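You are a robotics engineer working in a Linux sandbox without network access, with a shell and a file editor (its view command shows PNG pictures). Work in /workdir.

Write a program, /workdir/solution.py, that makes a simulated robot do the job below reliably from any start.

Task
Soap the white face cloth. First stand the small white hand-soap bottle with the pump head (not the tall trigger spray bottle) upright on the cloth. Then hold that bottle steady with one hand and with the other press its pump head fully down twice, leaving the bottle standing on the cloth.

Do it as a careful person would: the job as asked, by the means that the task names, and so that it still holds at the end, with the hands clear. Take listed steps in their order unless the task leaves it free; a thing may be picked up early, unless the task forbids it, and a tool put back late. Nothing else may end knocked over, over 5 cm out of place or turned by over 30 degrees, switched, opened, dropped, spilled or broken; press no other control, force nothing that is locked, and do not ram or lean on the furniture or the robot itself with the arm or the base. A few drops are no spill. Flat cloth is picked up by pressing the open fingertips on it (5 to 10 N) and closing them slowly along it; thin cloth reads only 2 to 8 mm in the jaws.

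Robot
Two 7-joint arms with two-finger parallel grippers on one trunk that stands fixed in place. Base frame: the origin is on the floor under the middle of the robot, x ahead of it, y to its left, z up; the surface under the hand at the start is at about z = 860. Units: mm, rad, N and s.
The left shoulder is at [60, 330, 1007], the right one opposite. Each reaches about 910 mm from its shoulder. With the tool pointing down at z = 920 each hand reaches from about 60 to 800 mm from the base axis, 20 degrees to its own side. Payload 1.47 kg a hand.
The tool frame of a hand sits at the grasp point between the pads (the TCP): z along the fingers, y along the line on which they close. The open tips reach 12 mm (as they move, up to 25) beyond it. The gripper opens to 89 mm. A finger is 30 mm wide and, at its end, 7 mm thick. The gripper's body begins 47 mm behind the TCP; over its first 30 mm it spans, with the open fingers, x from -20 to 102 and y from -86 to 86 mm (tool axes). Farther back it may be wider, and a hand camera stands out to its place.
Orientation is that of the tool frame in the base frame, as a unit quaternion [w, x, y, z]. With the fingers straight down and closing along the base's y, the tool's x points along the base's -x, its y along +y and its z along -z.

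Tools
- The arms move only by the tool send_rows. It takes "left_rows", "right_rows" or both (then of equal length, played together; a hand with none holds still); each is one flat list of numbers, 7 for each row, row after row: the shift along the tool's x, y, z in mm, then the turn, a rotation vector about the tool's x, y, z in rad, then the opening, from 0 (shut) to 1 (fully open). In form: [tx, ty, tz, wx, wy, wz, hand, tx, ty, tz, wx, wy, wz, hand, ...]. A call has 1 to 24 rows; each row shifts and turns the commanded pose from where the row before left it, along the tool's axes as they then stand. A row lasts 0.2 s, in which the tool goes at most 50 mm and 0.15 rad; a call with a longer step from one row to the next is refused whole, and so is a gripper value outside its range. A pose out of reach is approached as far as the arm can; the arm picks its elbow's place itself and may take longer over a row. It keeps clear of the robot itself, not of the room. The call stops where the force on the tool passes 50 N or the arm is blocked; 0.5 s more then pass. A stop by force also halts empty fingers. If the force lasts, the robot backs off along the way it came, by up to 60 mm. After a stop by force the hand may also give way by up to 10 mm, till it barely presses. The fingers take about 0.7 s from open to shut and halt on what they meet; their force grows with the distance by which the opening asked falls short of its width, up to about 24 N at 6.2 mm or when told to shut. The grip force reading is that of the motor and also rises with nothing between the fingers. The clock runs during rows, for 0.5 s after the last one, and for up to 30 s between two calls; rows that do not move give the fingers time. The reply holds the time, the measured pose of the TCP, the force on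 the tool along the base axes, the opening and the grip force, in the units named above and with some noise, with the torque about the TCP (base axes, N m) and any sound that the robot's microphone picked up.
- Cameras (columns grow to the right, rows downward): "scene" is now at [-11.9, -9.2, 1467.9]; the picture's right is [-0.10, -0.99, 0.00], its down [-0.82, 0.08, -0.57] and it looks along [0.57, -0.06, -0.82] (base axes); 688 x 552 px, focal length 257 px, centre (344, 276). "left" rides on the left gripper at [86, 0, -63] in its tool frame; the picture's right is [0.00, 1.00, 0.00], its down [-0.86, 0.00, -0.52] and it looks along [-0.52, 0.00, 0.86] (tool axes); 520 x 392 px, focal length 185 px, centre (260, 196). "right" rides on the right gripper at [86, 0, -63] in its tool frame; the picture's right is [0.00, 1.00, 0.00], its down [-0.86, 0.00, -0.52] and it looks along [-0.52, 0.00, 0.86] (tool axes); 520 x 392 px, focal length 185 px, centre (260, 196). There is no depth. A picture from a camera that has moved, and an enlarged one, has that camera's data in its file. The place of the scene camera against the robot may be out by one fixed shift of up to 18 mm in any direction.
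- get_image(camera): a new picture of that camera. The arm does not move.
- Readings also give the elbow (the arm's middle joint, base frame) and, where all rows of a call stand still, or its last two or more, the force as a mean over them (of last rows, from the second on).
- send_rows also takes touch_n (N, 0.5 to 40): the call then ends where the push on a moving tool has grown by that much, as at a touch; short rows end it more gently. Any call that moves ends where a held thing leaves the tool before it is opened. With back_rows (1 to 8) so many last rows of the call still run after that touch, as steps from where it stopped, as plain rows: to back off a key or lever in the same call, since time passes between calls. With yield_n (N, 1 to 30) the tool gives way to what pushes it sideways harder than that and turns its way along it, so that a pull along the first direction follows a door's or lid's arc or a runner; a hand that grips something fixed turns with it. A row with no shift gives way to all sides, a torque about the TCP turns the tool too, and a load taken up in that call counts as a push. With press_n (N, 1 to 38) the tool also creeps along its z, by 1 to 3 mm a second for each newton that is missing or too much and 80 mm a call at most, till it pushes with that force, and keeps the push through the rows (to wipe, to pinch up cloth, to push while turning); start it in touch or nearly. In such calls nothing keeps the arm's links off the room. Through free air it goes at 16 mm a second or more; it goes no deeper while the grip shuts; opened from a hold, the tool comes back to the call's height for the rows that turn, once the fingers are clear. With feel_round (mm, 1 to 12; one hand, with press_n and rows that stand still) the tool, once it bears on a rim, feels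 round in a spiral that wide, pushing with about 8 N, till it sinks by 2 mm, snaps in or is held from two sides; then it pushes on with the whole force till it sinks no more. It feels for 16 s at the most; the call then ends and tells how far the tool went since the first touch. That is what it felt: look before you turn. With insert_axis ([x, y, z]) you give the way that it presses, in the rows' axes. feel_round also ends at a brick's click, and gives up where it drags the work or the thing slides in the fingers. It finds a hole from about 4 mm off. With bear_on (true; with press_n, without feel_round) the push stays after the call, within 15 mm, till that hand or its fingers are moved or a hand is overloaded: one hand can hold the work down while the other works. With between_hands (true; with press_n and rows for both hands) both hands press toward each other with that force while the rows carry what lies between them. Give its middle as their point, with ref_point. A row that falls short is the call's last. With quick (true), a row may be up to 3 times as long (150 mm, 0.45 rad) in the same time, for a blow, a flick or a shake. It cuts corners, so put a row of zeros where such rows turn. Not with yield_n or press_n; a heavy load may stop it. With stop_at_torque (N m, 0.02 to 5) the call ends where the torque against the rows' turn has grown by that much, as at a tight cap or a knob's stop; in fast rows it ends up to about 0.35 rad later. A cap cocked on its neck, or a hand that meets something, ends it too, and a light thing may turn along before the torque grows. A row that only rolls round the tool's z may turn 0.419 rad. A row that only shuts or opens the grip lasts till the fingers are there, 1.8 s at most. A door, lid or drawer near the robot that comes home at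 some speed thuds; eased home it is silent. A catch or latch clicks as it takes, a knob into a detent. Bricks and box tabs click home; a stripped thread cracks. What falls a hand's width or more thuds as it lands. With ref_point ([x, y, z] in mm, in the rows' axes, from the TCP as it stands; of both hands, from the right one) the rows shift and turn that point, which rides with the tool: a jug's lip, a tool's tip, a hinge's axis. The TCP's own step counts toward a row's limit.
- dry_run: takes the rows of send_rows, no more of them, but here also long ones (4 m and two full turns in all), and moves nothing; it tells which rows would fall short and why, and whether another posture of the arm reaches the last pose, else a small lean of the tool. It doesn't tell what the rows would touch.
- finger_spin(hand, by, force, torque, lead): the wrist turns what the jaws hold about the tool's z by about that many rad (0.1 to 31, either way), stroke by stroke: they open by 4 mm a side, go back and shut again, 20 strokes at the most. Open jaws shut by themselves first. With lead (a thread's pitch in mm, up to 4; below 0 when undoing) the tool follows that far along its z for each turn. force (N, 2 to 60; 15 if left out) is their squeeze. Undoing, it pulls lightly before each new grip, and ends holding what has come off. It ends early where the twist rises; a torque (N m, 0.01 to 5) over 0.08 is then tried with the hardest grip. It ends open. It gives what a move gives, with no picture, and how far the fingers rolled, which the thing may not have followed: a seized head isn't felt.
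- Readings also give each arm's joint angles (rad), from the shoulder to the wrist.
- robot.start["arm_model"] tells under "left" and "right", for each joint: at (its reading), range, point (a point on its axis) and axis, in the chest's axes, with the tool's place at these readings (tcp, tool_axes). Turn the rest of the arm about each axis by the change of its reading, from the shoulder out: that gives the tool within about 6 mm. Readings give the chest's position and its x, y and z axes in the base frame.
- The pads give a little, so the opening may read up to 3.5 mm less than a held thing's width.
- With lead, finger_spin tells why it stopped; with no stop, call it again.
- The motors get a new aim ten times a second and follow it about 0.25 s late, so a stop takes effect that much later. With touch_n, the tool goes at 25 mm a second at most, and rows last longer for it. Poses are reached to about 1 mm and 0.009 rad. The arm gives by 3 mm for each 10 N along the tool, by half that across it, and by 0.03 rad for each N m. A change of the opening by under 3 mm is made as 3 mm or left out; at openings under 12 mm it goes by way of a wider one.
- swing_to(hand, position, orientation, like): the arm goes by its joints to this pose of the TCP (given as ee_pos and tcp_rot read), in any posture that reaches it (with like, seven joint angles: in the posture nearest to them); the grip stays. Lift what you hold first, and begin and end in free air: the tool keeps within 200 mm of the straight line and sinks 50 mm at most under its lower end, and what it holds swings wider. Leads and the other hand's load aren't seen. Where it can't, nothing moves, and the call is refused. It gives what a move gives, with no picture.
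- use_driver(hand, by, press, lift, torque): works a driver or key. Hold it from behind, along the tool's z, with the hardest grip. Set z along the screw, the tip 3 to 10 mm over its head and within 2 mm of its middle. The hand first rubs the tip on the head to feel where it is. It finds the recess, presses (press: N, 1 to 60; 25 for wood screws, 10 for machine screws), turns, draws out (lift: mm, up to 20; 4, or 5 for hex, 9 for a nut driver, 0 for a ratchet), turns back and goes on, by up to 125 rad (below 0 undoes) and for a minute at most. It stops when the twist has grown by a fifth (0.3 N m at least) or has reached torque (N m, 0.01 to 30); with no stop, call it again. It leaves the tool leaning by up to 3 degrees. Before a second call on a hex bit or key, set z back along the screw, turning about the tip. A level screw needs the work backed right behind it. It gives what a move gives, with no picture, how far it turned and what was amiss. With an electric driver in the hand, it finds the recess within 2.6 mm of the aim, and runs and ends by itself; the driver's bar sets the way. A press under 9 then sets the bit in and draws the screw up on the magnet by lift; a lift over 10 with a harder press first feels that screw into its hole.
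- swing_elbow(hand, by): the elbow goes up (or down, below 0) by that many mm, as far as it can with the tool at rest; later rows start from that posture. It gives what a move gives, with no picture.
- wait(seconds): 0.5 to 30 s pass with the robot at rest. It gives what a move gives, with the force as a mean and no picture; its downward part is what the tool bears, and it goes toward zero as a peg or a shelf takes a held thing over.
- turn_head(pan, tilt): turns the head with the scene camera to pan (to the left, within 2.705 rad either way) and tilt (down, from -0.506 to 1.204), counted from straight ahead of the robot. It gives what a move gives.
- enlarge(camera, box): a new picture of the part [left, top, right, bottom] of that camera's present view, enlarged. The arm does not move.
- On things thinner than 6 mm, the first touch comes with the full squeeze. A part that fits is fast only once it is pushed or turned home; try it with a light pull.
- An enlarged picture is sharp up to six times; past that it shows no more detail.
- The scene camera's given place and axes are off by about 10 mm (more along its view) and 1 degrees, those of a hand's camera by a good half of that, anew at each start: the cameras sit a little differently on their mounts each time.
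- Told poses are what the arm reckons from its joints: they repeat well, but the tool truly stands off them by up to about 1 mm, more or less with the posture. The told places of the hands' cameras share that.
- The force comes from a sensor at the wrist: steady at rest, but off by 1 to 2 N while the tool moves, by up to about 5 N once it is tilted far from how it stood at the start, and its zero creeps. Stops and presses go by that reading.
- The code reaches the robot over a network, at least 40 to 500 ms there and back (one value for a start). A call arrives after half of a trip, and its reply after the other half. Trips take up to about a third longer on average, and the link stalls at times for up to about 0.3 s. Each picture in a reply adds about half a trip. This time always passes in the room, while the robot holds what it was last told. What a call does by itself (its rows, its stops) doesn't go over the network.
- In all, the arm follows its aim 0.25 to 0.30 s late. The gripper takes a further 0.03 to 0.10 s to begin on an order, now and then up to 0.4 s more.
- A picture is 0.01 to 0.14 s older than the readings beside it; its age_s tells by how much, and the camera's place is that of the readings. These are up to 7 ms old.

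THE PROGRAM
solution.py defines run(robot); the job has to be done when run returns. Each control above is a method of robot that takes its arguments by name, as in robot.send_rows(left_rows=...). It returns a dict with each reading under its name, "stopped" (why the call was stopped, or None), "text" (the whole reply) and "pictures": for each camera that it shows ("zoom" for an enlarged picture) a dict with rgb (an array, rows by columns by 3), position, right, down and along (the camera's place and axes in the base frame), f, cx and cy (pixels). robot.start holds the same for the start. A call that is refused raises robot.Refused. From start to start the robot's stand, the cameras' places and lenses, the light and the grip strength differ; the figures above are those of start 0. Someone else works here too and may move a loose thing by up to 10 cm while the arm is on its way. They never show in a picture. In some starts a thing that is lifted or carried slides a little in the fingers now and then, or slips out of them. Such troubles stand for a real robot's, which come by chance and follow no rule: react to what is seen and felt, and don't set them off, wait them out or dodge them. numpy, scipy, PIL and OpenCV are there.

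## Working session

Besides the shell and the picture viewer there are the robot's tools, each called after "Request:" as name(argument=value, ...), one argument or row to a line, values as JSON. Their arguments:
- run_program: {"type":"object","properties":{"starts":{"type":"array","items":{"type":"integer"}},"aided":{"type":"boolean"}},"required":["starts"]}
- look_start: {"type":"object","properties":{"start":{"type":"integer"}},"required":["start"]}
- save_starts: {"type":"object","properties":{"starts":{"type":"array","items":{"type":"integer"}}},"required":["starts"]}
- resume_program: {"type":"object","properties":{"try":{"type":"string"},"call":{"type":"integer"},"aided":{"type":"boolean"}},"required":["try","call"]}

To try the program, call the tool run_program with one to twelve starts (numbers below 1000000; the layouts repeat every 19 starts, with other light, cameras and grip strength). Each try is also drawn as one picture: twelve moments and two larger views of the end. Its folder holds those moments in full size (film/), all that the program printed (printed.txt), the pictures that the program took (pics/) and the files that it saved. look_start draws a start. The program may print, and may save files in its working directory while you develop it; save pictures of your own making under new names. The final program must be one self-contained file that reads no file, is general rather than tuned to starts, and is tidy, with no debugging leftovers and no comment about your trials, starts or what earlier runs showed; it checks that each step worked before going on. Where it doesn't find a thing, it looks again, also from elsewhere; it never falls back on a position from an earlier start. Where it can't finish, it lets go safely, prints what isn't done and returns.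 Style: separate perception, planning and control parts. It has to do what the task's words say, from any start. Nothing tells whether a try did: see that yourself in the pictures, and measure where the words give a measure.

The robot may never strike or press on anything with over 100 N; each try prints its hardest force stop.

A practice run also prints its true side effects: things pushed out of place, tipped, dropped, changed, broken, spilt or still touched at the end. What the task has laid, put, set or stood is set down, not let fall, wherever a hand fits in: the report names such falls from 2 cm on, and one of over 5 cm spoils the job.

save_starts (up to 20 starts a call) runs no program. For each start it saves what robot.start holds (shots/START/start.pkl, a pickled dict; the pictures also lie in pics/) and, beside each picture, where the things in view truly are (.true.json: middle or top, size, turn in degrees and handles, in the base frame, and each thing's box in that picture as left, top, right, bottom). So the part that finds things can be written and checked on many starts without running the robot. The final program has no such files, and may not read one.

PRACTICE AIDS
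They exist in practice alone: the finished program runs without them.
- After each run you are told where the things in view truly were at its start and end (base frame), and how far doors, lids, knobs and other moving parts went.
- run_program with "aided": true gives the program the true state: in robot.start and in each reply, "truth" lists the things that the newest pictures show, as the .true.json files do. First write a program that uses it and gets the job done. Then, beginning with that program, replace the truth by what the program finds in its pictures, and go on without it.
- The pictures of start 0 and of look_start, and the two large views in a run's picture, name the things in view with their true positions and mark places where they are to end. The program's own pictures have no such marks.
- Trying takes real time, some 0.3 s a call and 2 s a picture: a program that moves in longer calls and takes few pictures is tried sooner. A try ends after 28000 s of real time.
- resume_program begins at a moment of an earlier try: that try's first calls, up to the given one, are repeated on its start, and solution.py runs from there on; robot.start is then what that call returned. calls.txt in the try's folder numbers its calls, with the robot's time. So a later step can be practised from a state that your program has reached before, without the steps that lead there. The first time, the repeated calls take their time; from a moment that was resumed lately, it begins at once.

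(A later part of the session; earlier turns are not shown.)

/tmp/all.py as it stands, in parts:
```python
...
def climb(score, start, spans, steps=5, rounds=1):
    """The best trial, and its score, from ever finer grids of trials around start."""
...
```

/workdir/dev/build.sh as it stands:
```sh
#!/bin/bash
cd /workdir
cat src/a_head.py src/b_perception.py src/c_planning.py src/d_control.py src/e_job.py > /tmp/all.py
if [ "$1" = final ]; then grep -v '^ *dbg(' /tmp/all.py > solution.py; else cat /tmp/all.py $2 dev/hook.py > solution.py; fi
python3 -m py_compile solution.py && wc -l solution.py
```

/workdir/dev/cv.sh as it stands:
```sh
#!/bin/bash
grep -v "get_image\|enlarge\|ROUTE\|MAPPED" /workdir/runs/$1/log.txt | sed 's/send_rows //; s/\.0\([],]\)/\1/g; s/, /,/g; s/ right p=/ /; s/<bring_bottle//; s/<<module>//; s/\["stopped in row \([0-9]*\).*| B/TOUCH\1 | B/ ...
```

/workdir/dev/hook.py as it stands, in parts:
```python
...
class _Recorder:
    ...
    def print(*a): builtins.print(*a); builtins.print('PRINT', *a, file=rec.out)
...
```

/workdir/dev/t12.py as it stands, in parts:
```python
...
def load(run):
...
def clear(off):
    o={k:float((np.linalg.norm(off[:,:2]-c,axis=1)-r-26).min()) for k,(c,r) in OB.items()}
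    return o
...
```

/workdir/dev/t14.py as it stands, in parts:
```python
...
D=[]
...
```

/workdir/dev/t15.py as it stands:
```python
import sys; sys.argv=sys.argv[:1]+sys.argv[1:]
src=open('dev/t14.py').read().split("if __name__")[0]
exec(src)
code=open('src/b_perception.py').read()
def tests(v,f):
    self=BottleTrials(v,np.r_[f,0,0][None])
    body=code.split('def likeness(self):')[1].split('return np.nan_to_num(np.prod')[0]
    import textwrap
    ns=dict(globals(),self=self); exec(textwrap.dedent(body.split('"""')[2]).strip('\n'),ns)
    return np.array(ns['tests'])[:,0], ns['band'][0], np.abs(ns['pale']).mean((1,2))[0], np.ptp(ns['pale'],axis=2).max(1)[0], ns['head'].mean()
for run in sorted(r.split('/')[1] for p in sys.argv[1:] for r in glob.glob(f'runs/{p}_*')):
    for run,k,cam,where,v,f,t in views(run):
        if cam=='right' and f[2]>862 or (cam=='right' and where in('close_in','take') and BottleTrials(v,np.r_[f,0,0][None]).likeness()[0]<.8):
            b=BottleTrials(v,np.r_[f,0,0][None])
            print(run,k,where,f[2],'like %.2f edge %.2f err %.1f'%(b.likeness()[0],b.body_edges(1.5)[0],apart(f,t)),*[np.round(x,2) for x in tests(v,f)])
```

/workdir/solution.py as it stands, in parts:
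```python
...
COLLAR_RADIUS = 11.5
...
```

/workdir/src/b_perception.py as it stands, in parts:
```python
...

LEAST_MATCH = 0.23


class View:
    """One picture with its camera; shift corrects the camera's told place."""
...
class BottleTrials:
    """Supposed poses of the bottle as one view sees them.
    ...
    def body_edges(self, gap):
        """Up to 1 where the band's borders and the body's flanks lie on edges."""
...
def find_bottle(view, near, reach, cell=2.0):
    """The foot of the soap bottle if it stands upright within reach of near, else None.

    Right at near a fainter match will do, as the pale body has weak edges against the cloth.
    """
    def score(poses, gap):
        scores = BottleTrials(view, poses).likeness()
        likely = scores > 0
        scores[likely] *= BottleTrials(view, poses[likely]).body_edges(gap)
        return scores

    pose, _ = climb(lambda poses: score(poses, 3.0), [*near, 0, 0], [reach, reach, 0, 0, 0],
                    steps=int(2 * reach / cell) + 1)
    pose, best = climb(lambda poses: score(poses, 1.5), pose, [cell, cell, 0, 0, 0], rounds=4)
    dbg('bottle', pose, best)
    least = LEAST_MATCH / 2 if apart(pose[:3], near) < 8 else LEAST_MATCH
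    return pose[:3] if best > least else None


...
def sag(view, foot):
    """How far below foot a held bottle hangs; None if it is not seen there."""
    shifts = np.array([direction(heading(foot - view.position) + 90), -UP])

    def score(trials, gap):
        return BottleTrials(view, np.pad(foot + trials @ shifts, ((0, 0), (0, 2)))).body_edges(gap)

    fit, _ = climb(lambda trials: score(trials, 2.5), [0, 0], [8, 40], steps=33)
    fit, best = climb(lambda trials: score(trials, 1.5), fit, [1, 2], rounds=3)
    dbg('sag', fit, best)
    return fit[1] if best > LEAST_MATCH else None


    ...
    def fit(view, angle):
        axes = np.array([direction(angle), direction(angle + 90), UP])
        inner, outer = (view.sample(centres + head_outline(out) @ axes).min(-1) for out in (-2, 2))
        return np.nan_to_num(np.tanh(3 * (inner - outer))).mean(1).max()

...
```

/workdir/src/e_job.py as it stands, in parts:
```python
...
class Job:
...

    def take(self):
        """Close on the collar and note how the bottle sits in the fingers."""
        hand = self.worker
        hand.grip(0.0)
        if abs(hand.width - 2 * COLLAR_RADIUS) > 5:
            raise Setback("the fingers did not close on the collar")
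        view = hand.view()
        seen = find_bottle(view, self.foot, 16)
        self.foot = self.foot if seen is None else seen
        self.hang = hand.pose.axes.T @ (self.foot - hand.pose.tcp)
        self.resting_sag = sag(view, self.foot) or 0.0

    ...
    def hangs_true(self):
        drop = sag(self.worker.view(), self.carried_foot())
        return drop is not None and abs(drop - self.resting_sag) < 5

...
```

View /tmp/m.png

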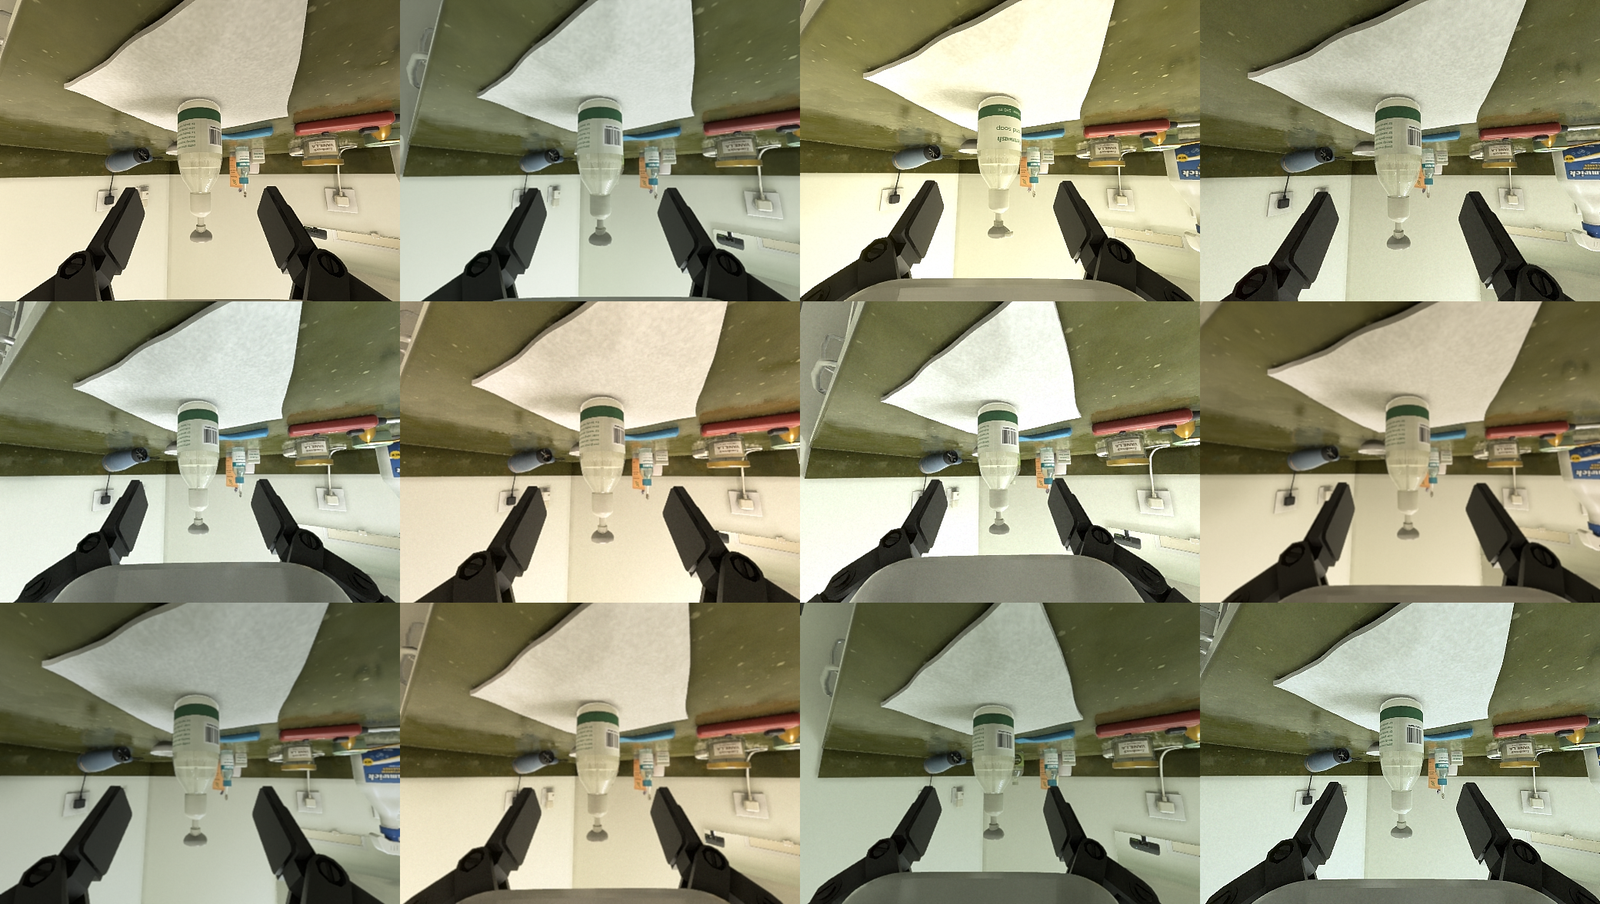

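```bash
cd /workdir; cat > dev/t17.py <<'EOF'
import sys
exec(open('dev/t15.py').read().split("for run in sorted")[0])
def V(p):
    j=json.load(open(p+'.json')); j['rgb']=np.array(Image.open(p+'.png').convert('RGB')); return View(j)
for n,z in (('080',881),('082',881),('085',881),('090',864.5)):
    v=V(f'runs/015_start202/pics/{n}_right')
    near=np.array([386,-84,z]) if n>='082' else np.array([400,-130,z])
    sc=lambda P,g: BottleTrials(v,P).body_edges(g)
    p,b=climb(lambda P:sc(P,2.5),[*near,0,0],[30,30,0,0,0],steps=31); p,b=climb(lambda P:sc(P,1.5),p,[2,2,0,0,0],rounds=3)
    print(n,p,round(b,2),*[np.round(x,2) for x in tests(v,p[:3])]); D.clear(); sag(v,p[:3]); print('   ',D[-1]); find_bottle(v,p[:3],130); print('   ',D[-1])
EOF
python3 dev/t17.py
```

```text
080 [ 406.   -144.55  881.      0.      0.  ] 0.41 [0.98 1.   1.   1.   1.   1.   1.   1.  ] [-0.53 -0.37 -0.59] 0.06 0.17 -0.02
    ('sag', array([0.15, 0.55]), 0.4113360643386841)
    ('bottle', array([ 406.  , -144.63,  881.  ,    0.  ,    0.  ]), 0.40545856952667236)
082 [384.  -98.3 881.    0.    0. ] 0.25 [0.75 1.   1.   1.   1.   1.   1.   1.  ] [-0.44 -0.31 -0.52] 0.06 0.19 -0.01
    ('sag', array([0., 0.]), 0.2535218894481659)
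    ('bottle', array([384.45, -99.17, 881.  ,   0.  ,   0.  ]), 0.22066344320774078)
085 [385.3 -80.7 881.    0.    0. ] 0.18 [0.41 1.   1.   1.   1.   0.58 1.   1.  ] [-0.32 -0.18 -0.47] 0.05 0.28 0.0
    ('sag', array([-0.12,  0.  ]), 0.177155539393425)
    ('bottle', array([385.61, -81.95, 881.  ,   0.  ,   0.  ]), 0.025740044191479683)
090 [386.9  -86.55 864.5    0.     0.  ] 0.12 [0.4 1.  1.  1.  1.  1.  1.  1. ] [-0.31 -0.19 -0.46] 0.01 0.11 0.0
    ('sag', array([0.47, 0.25]), 0.12096669524908066)
    ('bottle', array([387.6 , -86.25, 864.5 ,   0.  ,   0.  ]), 0.029528483748435974)
```

```bash
cd /workdir; python3 - <<'EOF'
p='src/b_perception.py'; s=open(p).read()
s=s.replace('''LEAST_MATCH = 0.23
''','''LEAST_MATCH = 0.23
FAINT_MATCH = 0.12  # enough where the bottle is expected: its pale body fades against the cloth
''')
s=s.replace('''    """The foot of the soap bottle if it stands upright within reach of near, else None.

    Right at near a fainter match will do, as the pale body has weak edges against the cloth.
    """
''','''    """The foot of the soap bottle if it stands upright within reach of near, else None."""
''')
s=s.replace("least = LEAST_MATCH / 2 if","least = FAINT_MATCH if")
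assert "return fit[1] if best > LEAST_MATCH else None" in s
s=s.replace("return fit[1] if best > LEAST_MATCH else None","return fit[1] if best > FAINT_MATCH else None")
open(p,'w').write(s)
p='src/e_job.py'; s=open(p).read()
old='''        if abs(hand.width - 2 * COLLAR_RADIUS) > 5:
'''
assert old in s
s=s.replace(old,'''        if not self.has_collar():
''')
old='''    def take(self):
'''
s=s.replace(old,'''    def has_collar(self):
        return abs(self.worker.width - 2 * COLLAR_RADIUS) < 5

'''+old)
old="return drop is not None and abs(drop - self.resting_sag) < 5"
assert old in s
s=s.replace(old,"return self.has_collar() and drop is not None and abs(drop - self.resting_sag) < 5")
open(p,'w').write(s)
EOF
cp solution.py /tmp/sol_015.py; dev/build.sh final; diff /tmp/sol_015.py solution.py; awk 'length>100' solution.py | wc -l; cp solution.py /tmp/sol_final.py; dev/build.sh; cat dev/br.sh
```

```text
1003 solution.py
85a86
> FAINT_MATCH = 0.12  # enough where the bottle is expected: its pale body fades against the cloth
263,266c264
<     """The foot of the soap bottle if it stands upright within reach of near, else None.
< 
<     Right at near a fainter match will do, as the pale body has weak edges against the cloth.
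<     """
---
>     """The foot of the soap bottle if it stands upright within reach of near, else None."""
276c274
<     least = LEAST_MATCH / 2 if apart(pose[:3], near) < 8 else LEAST_MATCH
---
>     least = FAINT_MATCH if apart(pose[:3], near) < 8 else LEAST_MATCH
300c298
<     return fit[1] if best > LEAST_MATCH else None
---
>     return fit[1] if best > FAINT_MATCH else None
860a859,861
>     def has_collar(self):
>         return abs(self.worker.width - 2 * COLLAR_RADIUS) < 5
> 
865c866
<         if abs(hand.width - 2 * COLLAR_RADIUS) > 5:
---
>         if not self.has_collar():
884c885
<         return drop is not None and abs(drop - self.resting_sag) < 5
---
>         return self.has_collar() and drop is not None and abs(drop - self.resting_sag) < 5
0
1061 solution.py
#!/bin/bash
# brief: prints, refusals, tilt, moved, key scores
for d in /workdir/runs/$1_start*; do
python3 - $d <<'P'
import sys,re
d=sys.argv[1]; T=open(d+'/log.txt').read().split('\n')
def sc(k): return [float(l.split()[-1]) for l in T if l.startswith('   . '+k)]
f=lambda v:'%.2f'%min(v) if v else '-'
tilt=max([int(m) for l in T for m in re.findall(r'tilt=(\d+)',l)]+[0])
mv=[l[l.index('MOVED'):] for l in T if 'MOVED' in l]
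print(d.split('/')[-1],'t',re.findall(r' t=([\d.]+)','\n'.join(T))[-1],'minscore bottle',f(sc('bottle')),'cloth',f(sc('cloth')),'body',f(sc('body')),'sag',f(sc('sag')),'mount',f(sc('mount')),'| grips',sum('grip<take' in l for l in T),'touch',sum('carry' in l and 'stopped' in l for l in T),'tilt',tilt,
 [re.sub(r'(\.\d)\d+',r'\1',l[5:]) for l in T if l.startswith(('   . route','   . press','   . spout'))],mv[-1:] or '',[l for l in T if l.startswith(('PRINT','Trace'))] or '')
P
done
```

Request:
run_program(
  starts=[202,124,205,207],
  aided=true,
)

```text
start 202: the program ran to its end; ended at 201 s after 111 calls; force stops 0; side effects: none; picture: runs/016_start202/film.png
truly, at the start (base frame, mm): hand soap bottle middle [698.0, -172.0, 924.0], turned -117.0 degrees; face cloth middle [383.0, -82.0, 863.0], its own corners [[290.0, 15.0, 863.0], [284.0, -169.0, 864.0], [470.0, -176.0, 863.0], [475.0, 8.0, 863.0]], 100% lying open; soap pump middle [697.0, -172.0, 1003.0], slid to -0.0 (shut 0.0, open 9.0); lighter button middle [547.0, 109.0, 884.0], slid to -0.0 (shut 0.0, open 5.0); candle lighter middle [549.0, 129.0, 870.0], turned 86.0 degrees; plastic scraper middle [544.0, -85.0, 867.0], turned -86.0 degrees; small dish middle [555.0, -245.0, 875.0], turned -90.0 degrees
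truly, at the end (base frame, mm): hand soap bottle middle [390.0, -85.0, 928.0], turned 66.0 degrees; face cloth middle [383.0, -82.0, 863.0], its own corners [[290.0, 15.0, 863.0], [284.0, -169.0, 864.0], [470.0, -176.0, 863.0], [475.0, 8.0, 863.0]], 100% lying open; soap pump middle [392.0, -85.0, 1007.0], slid to -0.0 (shut 0.0, open 9.0); hair dryer middle [616.0, -489.0, 883.0], turned -90.0 degrees; hair dryer plug middle [600.0, -688.0, 1053.0], turned -180.0 degrees; small dish middle [555.0, -245.0, 875.0], turned -90.0 degrees; bath oil cap middle [689.0, -241.0, 975.0], turned -125.0 degrees; spray bottle trigger middle [784.0, 310.0, 1085.0], turned to -0.0 degrees (shut 0.0, open 20.0); candle snuffer middle [613.0, 240.0, 877.0], turned 88.0 degrees; sponge middle [680.0, 400.0, 876.0]; bath oil bottle middle [689.0, -241.0, 919.0], turned -125.0 degrees
truly, parts that move: soap pump slides from 0 (shut) to 9 (open) mm: -0 at the start, -0 to 9 on the way, -0 at the end; lighter button slides from 0 (shut) to 5 (open) mm: -0 at the start, -0 to -0 on the way, -0 at the end; spray bottle trigger turns from 0 (shut) to 20 (open) degrees: -0 at the start, -0 to -0 on the way, -0 at the end; floss lid turns from 0 (shut) to 120 (open) degrees: -0 at the start, -0 to -0 on the way, -0 at the end; lighter safety slide slides from 0 (shut) to 10 (open) mm: 0 at the start, 0 to 0 on the way, 0 at the end; top vanity drawer slides from 0 (shut) to 615 (open) mm: 0 at the start, 0 to 0 on the way, 0 at the end; cool shot button slides from 0 (shut) to 4 (open) mm: -0 at the start, -0 to -0 on the way, -0 at the end; hair dryer switch slides from 0 (shut) to 28 (open) mm: 0 at the start, 0 to 0 on the way, 0 at the end

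start 124: the program ran to its end; ended at 163 s after 123 calls; force stops 0; side effects: none; picture: runs/016_start124/film.png
truly, at the start (base frame, mm): hand soap bottle middle [748.0, -373.0, 924.0], turned -117.0 degrees; face cloth middle [433.0, -282.0, 863.0], its own corners [[340.0, -185.0, 863.0], [334.0, -369.0, 864.0], [520.0, -376.0, 863.0], [525.0, -192.0, 863.0]], 100% lying open; soap pump middle [747.0, -372.0, 1003.0], slid to -0.0 (shut 0.0, open 9.0); lighter button middle [597.0, -91.0, 884.0], slid to -0.0 (shut 0.0, open 5.0); candle lighter middle [599.0, -72.0, 870.0], turned 86.0 degrees
truly, at the end (base frame, mm): hand soap bottle middle [437.0, -289.0, 928.0], turned 59.0 degrees; face cloth middle [433.0, -282.0, 863.0], its own corners [[340.0, -185.0, 863.0], [334.0, -369.0, 864.0], [520.0, -376.0, 863.0], [525.0, -192.0, 863.0]], 100% lying open; soap pump middle [439.0, -290.0, 1007.0], slid to -0.0 (shut 0.0, open 9.0); small dish middle [605.0, -445.0, 875.0], turned -90.0 degrees; plastic scraper middle [594.0, -285.0, 867.0], turned -86.0 degrees; bath oil cap middle [739.0, -441.0, 975.0], turned -125.0 degrees; mouthwash cap middle [765.0, -320.0, 970.0], turned -130.0 degrees
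truly, parts that move: soap pump slides from 0 (shut) to 9 (open) mm: -0 at the start, -0 to 9 on the way, -0 at the end; lighter button slides from 0 (shut) to 5 (open) mm: -0 at the start, -0 to -0 on the way, -0 at the end; lighter safety slide slides from 0 (shut) to 10 (open) mm: 0 at the start, 0 to 0 on the way, 0 at the end; floss lid turns from 0 (shut) to 120 (open) degrees: -0 at the start, -0 to -0 on the way, -0 at the end; top vanity drawer slides from 0 (shut) to 615 (open) mm: 0 at the start, 0 to 0 on the way, 0 at the end; cool shot button slides from 0 (shut) to 4 (open) mm: -0 at the start, -0 to -0 on the way, -0 at the end; hair dryer switch slides from 0 (shut) to 28 (open) mm: 0 at the start, 0 to 0 on the way, 0 at the end; corner cabinet drawer slides from 0 (shut) to 615 (open) mm: 0 at the start, 0 to 0 on the way, 0 at the end

start 205: the program ran to its end; ended at 221 s after 131 calls; force stops 0; side effects: none; picture: runs/016_start205/film.png
truly, at the start (base frame, mm): hand soap bottle middle [748.0, -372.0, 924.0], turned -117.0 degrees; face cloth middle [433.0, -282.0, 863.0], its own corners [[340.0, -185.0, 863.0], [334.0, -369.0, 864.0], [520.0, -376.0, 863.0], [525.0, -192.0, 863.0]], 100% lying open; soap pump middle [747.0, -372.0, 1003.0], slid to -0.0 (shut 0.0, open 9.0); small dish middle [605.0, -445.0, 875.0], turned -90.0 degrees; lighter button middle [597.0, -91.0, 884.0], slid to -0.0 (shut 0.0, open 5.0); bath oil cap middle [739.0, -441.0, 975.0], turned -125.0 degrees; plastic scraper middle [594.0, -285.0, 867.0], turned -86.0 degrees
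truly, at the end (base frame, mm): hand soap bottle middle [437.0, -292.0, 928.0], turned 55.0 degrees; face cloth middle [433.0, -282.0, 863.0], its own corners [[340.0, -185.0, 863.0], [334.0, -369.0, 864.0], [520.0, -376.0, 863.0], [525.0, -192.0, 863.0]], 100% lying open; soap pump middle [438.0, -292.0, 1007.0], slid to -0.0 (shut 0.0, open 9.0); small dish middle [605.0, -445.0, 875.0], turned -90.0 degrees; plastic scraper middle [594.0, -285.0, 867.0], turned -86.0 degrees; bath oil cap middle [739.0, -441.0, 975.0], turned -125.0 degrees; mouthwash cap middle [765.0, -320.0, 970.0], turned -130.0 degrees
truly, parts that move: soap pump slides from 0 (shut) to 9 (open) mm: -0 at the start, -0 to 9 on the way, -0 at the end; lighter button slides from 0 (shut) to 5 (open) mm: -0 at the start, -0 to -0 on the way, -0 at the end; lighter safety slide slides from 0 (shut) to 10 (open) mm: 0 at the start, 0 to 0 on the way, 0 at the end; floss lid turns from 0 (shut) to 120 (open) degrees: -0 at the start, -0 to -0 on the way, -0 at the end; cool shot button slides from 0 (shut) to 4 (open) mm: -0 at the start, -0 to -0 on the way, -0 at the end; hair dryer switch slides from 0 (shut) to 28 (open) mm: 0 at the start, 0 to 0 on the way, 0 at the end; top vanity drawer slides from 0 (shut) to 615 (open) mm: 0 at the start, 0 to 0 on the way, 0 at the end; corner cabinet drawer slides from 0 (shut) to 615 (open) mm: 0 at the start, 0 to 0 on the way, 0 at the end

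start 207: the program ran to its end; ended at 169 s after 112 calls; force stops 0; side effects: none; picture: runs/016_start207/film.png
truly, at the start (base frame, mm): hand soap bottle middle [698.0, -173.0, 924.0], turned -117.0 degrees; face cloth middle [383.0, -82.0, 863.0], its own corners [[290.0, 15.0, 863.0], [284.0, -169.0, 864.0], [470.0, -176.0, 863.0], [475.0, 8.0, 863.0]], 100% lying open; soap pump middle [697.0, -172.0, 1003.0], slid to -0.0 (shut 0.0, open 9.0); small dish middle [555.0, -245.0, 875.0], turned -90.0 degrees; lighter button middle [547.0, 109.0, 884.0], slid to -0.0 (shut 0.0, open 5.0); candle lighter middle [549.0, 129.0, 870.0], turned 86.0 degrees
truly, at the end (base frame, mm): hand soap bottle middle [390.0, -80.0, 928.0], turned 77.0 degrees; face cloth middle [383.0, -82.0, 863.0], its own corners [[290.0, 15.0, 863.0], [284.0, -169.0, 864.0], [470.0, -176.0, 863.0], [475.0, 8.0, 863.0]], 100% lying open; soap pump middle [391.0, -80.0, 1007.0], slid to -0.0 (shut 0.0, open 9.0); hair dryer middle [616.0, -489.0, 883.0], turned -90.0 degrees; hair dryer plug middle [600.0, -688.0, 1053.0], turned 180.0 degrees; small dish middle [555.0, -245.0, 875.0], turned -90.0 degrees; bath oil cap middle [689.0, -241.0, 975.0], turned -125.0 degrees; spray bottle trigger middle [785.0, 310.0, 1085.0], turned to -0.0 degrees (shut 0.0, open 20.0); candle snuffer middle [613.0, 240.0, 877.0], turned 88.0 degrees; sponge middle [680.0, 400.0, 876.0]; bath oil bottle middle [689.0, -241.0, 919.0], turned -125.0 degrees
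truly, parts that move: soap pump slides from 0 (shut) to 9 (open) mm: -0 at the start, -0 to 9 on the way, -0 at the end; lighter button slides from 0 (shut) to 5 (open) mm: -0 at the start, -0 to -0 on the way, -0 at the end; spray bottle trigger turns from 0 (shut) to 20 (open) degrees: -0 at the start, -0 to -0 on the way, -0 at the end; floss lid turns from 0 (shut) to 120 (open) degrees: -0 at the start, -0 to -0 on the way, -0 at the end; lighter safety slide slides from 0 (shut) to 10 (open) mm: 0 at the start, 0 to 0 on the way, 0 at the end; top vanity drawer slides from 0 (shut) to 615 (open) mm: 0 at the start, 0 to 0 on the way, 0 at the end; cool shot button slides from 0 (shut) to 4 (open) mm: -0 at the start, -0 to -0 on the way, -0 at the end; hair dryer switch slides from 0 (shut) to 28 (open) mm: 0 at the start, 0 to 0 on the way, 0 at the end
```

```bash
cd /workdir; dev/br.sh 016 | cut -c1-330; for s in 124 205; do echo == $s; dev/cv.sh 016_start$s | grep -E "sag|set_down|grip<take " | cut -c1-130 | awk '/set_down|grip/ || ($4+0>3)' ; done; dev/build.sh final; cmp solution.py /tmp/sol_final.py && echo same
```

```text
016_start124 t 162.4 minscore bottle 0.57 cloth 0.78 body 0.56 sag 0.39 mount 0.68 | grips 6 touch 2 tilt 1 ['route 17.0 5.1 192', 'spout 157.5 0.7 0.6', 'press -1.4 10.3 20.9', 'press -1.5 10.5 21.2']  
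016_start202 t 200.2 minscore bottle 0.51 cloth 0.77 body 0.48 sag 0.19 mount 0.46 | grips 5 touch 0 tilt 1 ['route 17.0 3.7 190', 'spout 157.5 0.7 0.6', 'press -1.2 10.5 20.0', 'press -1.0 10.7 20.4']  
016_start205 t 220.0 minscore bottle 0.32 cloth 0.80 body 0.59 sag 0.50 mount 0.75 | grips 7 touch 2 tilt 5 ['route 17.0 8.0 185', 'spout 157.5 0.8 0.6', 'press -1.0 10.7 20.3', 'press -1.0 10.9 20.4']  
016_start207 t 168.8 minscore bottle 0.53 cloth 0.80 body 0.65 sag 0.45 mount 0.69 | grips 5 touch 1 tilt 3 ['route 17.0 1.2 201', 'spout 150.0 0.8 0.6', 'press -1.0 10.5 22.3', 'press -1.0 10.3 20.8']  
== 124
#40 t=43.6 grip<take [743.1,-371.5,989.7] F=[0.2,0.3,0.2] w=23.5 | B=[748,-373,924] y=-117.0 tilt=0
 . sag [-0.2 5.7] 0.69
#62 t=70.8 move<set_down<carry [503.5,-445.5,994.7] F=[0.1,0.3,-2.1] w=23.3 TOUCH9 | B=[508,-448,924] y=-119.0 tilt=0
#63 t=71.8 grip<set_down<carry [503.7,-445.6,994.8] F=[0.1,0.3,-0.2] w=48.7 | B=[508,-448,924] y=-119.0 tilt=0
#85 t=99.4 move<set_down [442.6,-290.9,999.8] F=[0.3,0.2,-0.8] w=23.3 TOUCH6 | B=[438,-288,928] y=60.0 tilt=1
#86 t=100.5 grip<set_down [442.7,-290.9,999.6] F=[0.2,0.2,-0.2] w=48.7 | B=[438,-288,928] y=60.0 tilt=0
== 205
#40 t=61.6 grip<take [741.5,-369.6,989.3] F=[-0.6,0.1,0.1] w=23.4 | B=[748,-372,924] y=-117.0 tilt=0
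 . sag [-0.2 8.3] 0.82
#58 t=90.8 move<set_down<carry [537.8,-502.8,996.9] F=[-0.5,0.4,0] w=23.1 TOUCH7 | B=[544,-506,924] y=-119.0 tilt=1
#59 t=92.3 grip<set_down<carry [537.7,-502.8,996.9] F=[-0.4,0.3,0.3] w=48.3 | B=[544,-506,924] y=-119.0 tilt=0
 . sag [-1. 7.5] 0.66
#74 t=114.6 move<set_down<carry [469.3,-372,1000.2] F=[-0.5,-0.1,0.1] w=23.1 TOUCH6 | B=[475,-374,928] y=-120.0 tilt=1
#75 t=116.0 grip<set_down<carry [469.3,-371.9,998.9] F=[-0.7,0.2,0.4] w=48.6 | B=[475,-381,927] y=-120.0 tilt=5
#93 t=146.0 move<set_down [439.2,-293.8,994.8] F=[1.2,0.1,-1.2] w=23.4 TOUCH11 | B=[434,-291,928] y=55.0 tilt=3
#94 t=147.5 grip<set_down [439.3,-293.6,993.9] F=[1.2,0.1,-0.7] w=48.6 | B=[434,-291,928] y=55.0 tilt=2
1003 solution.py
same
```

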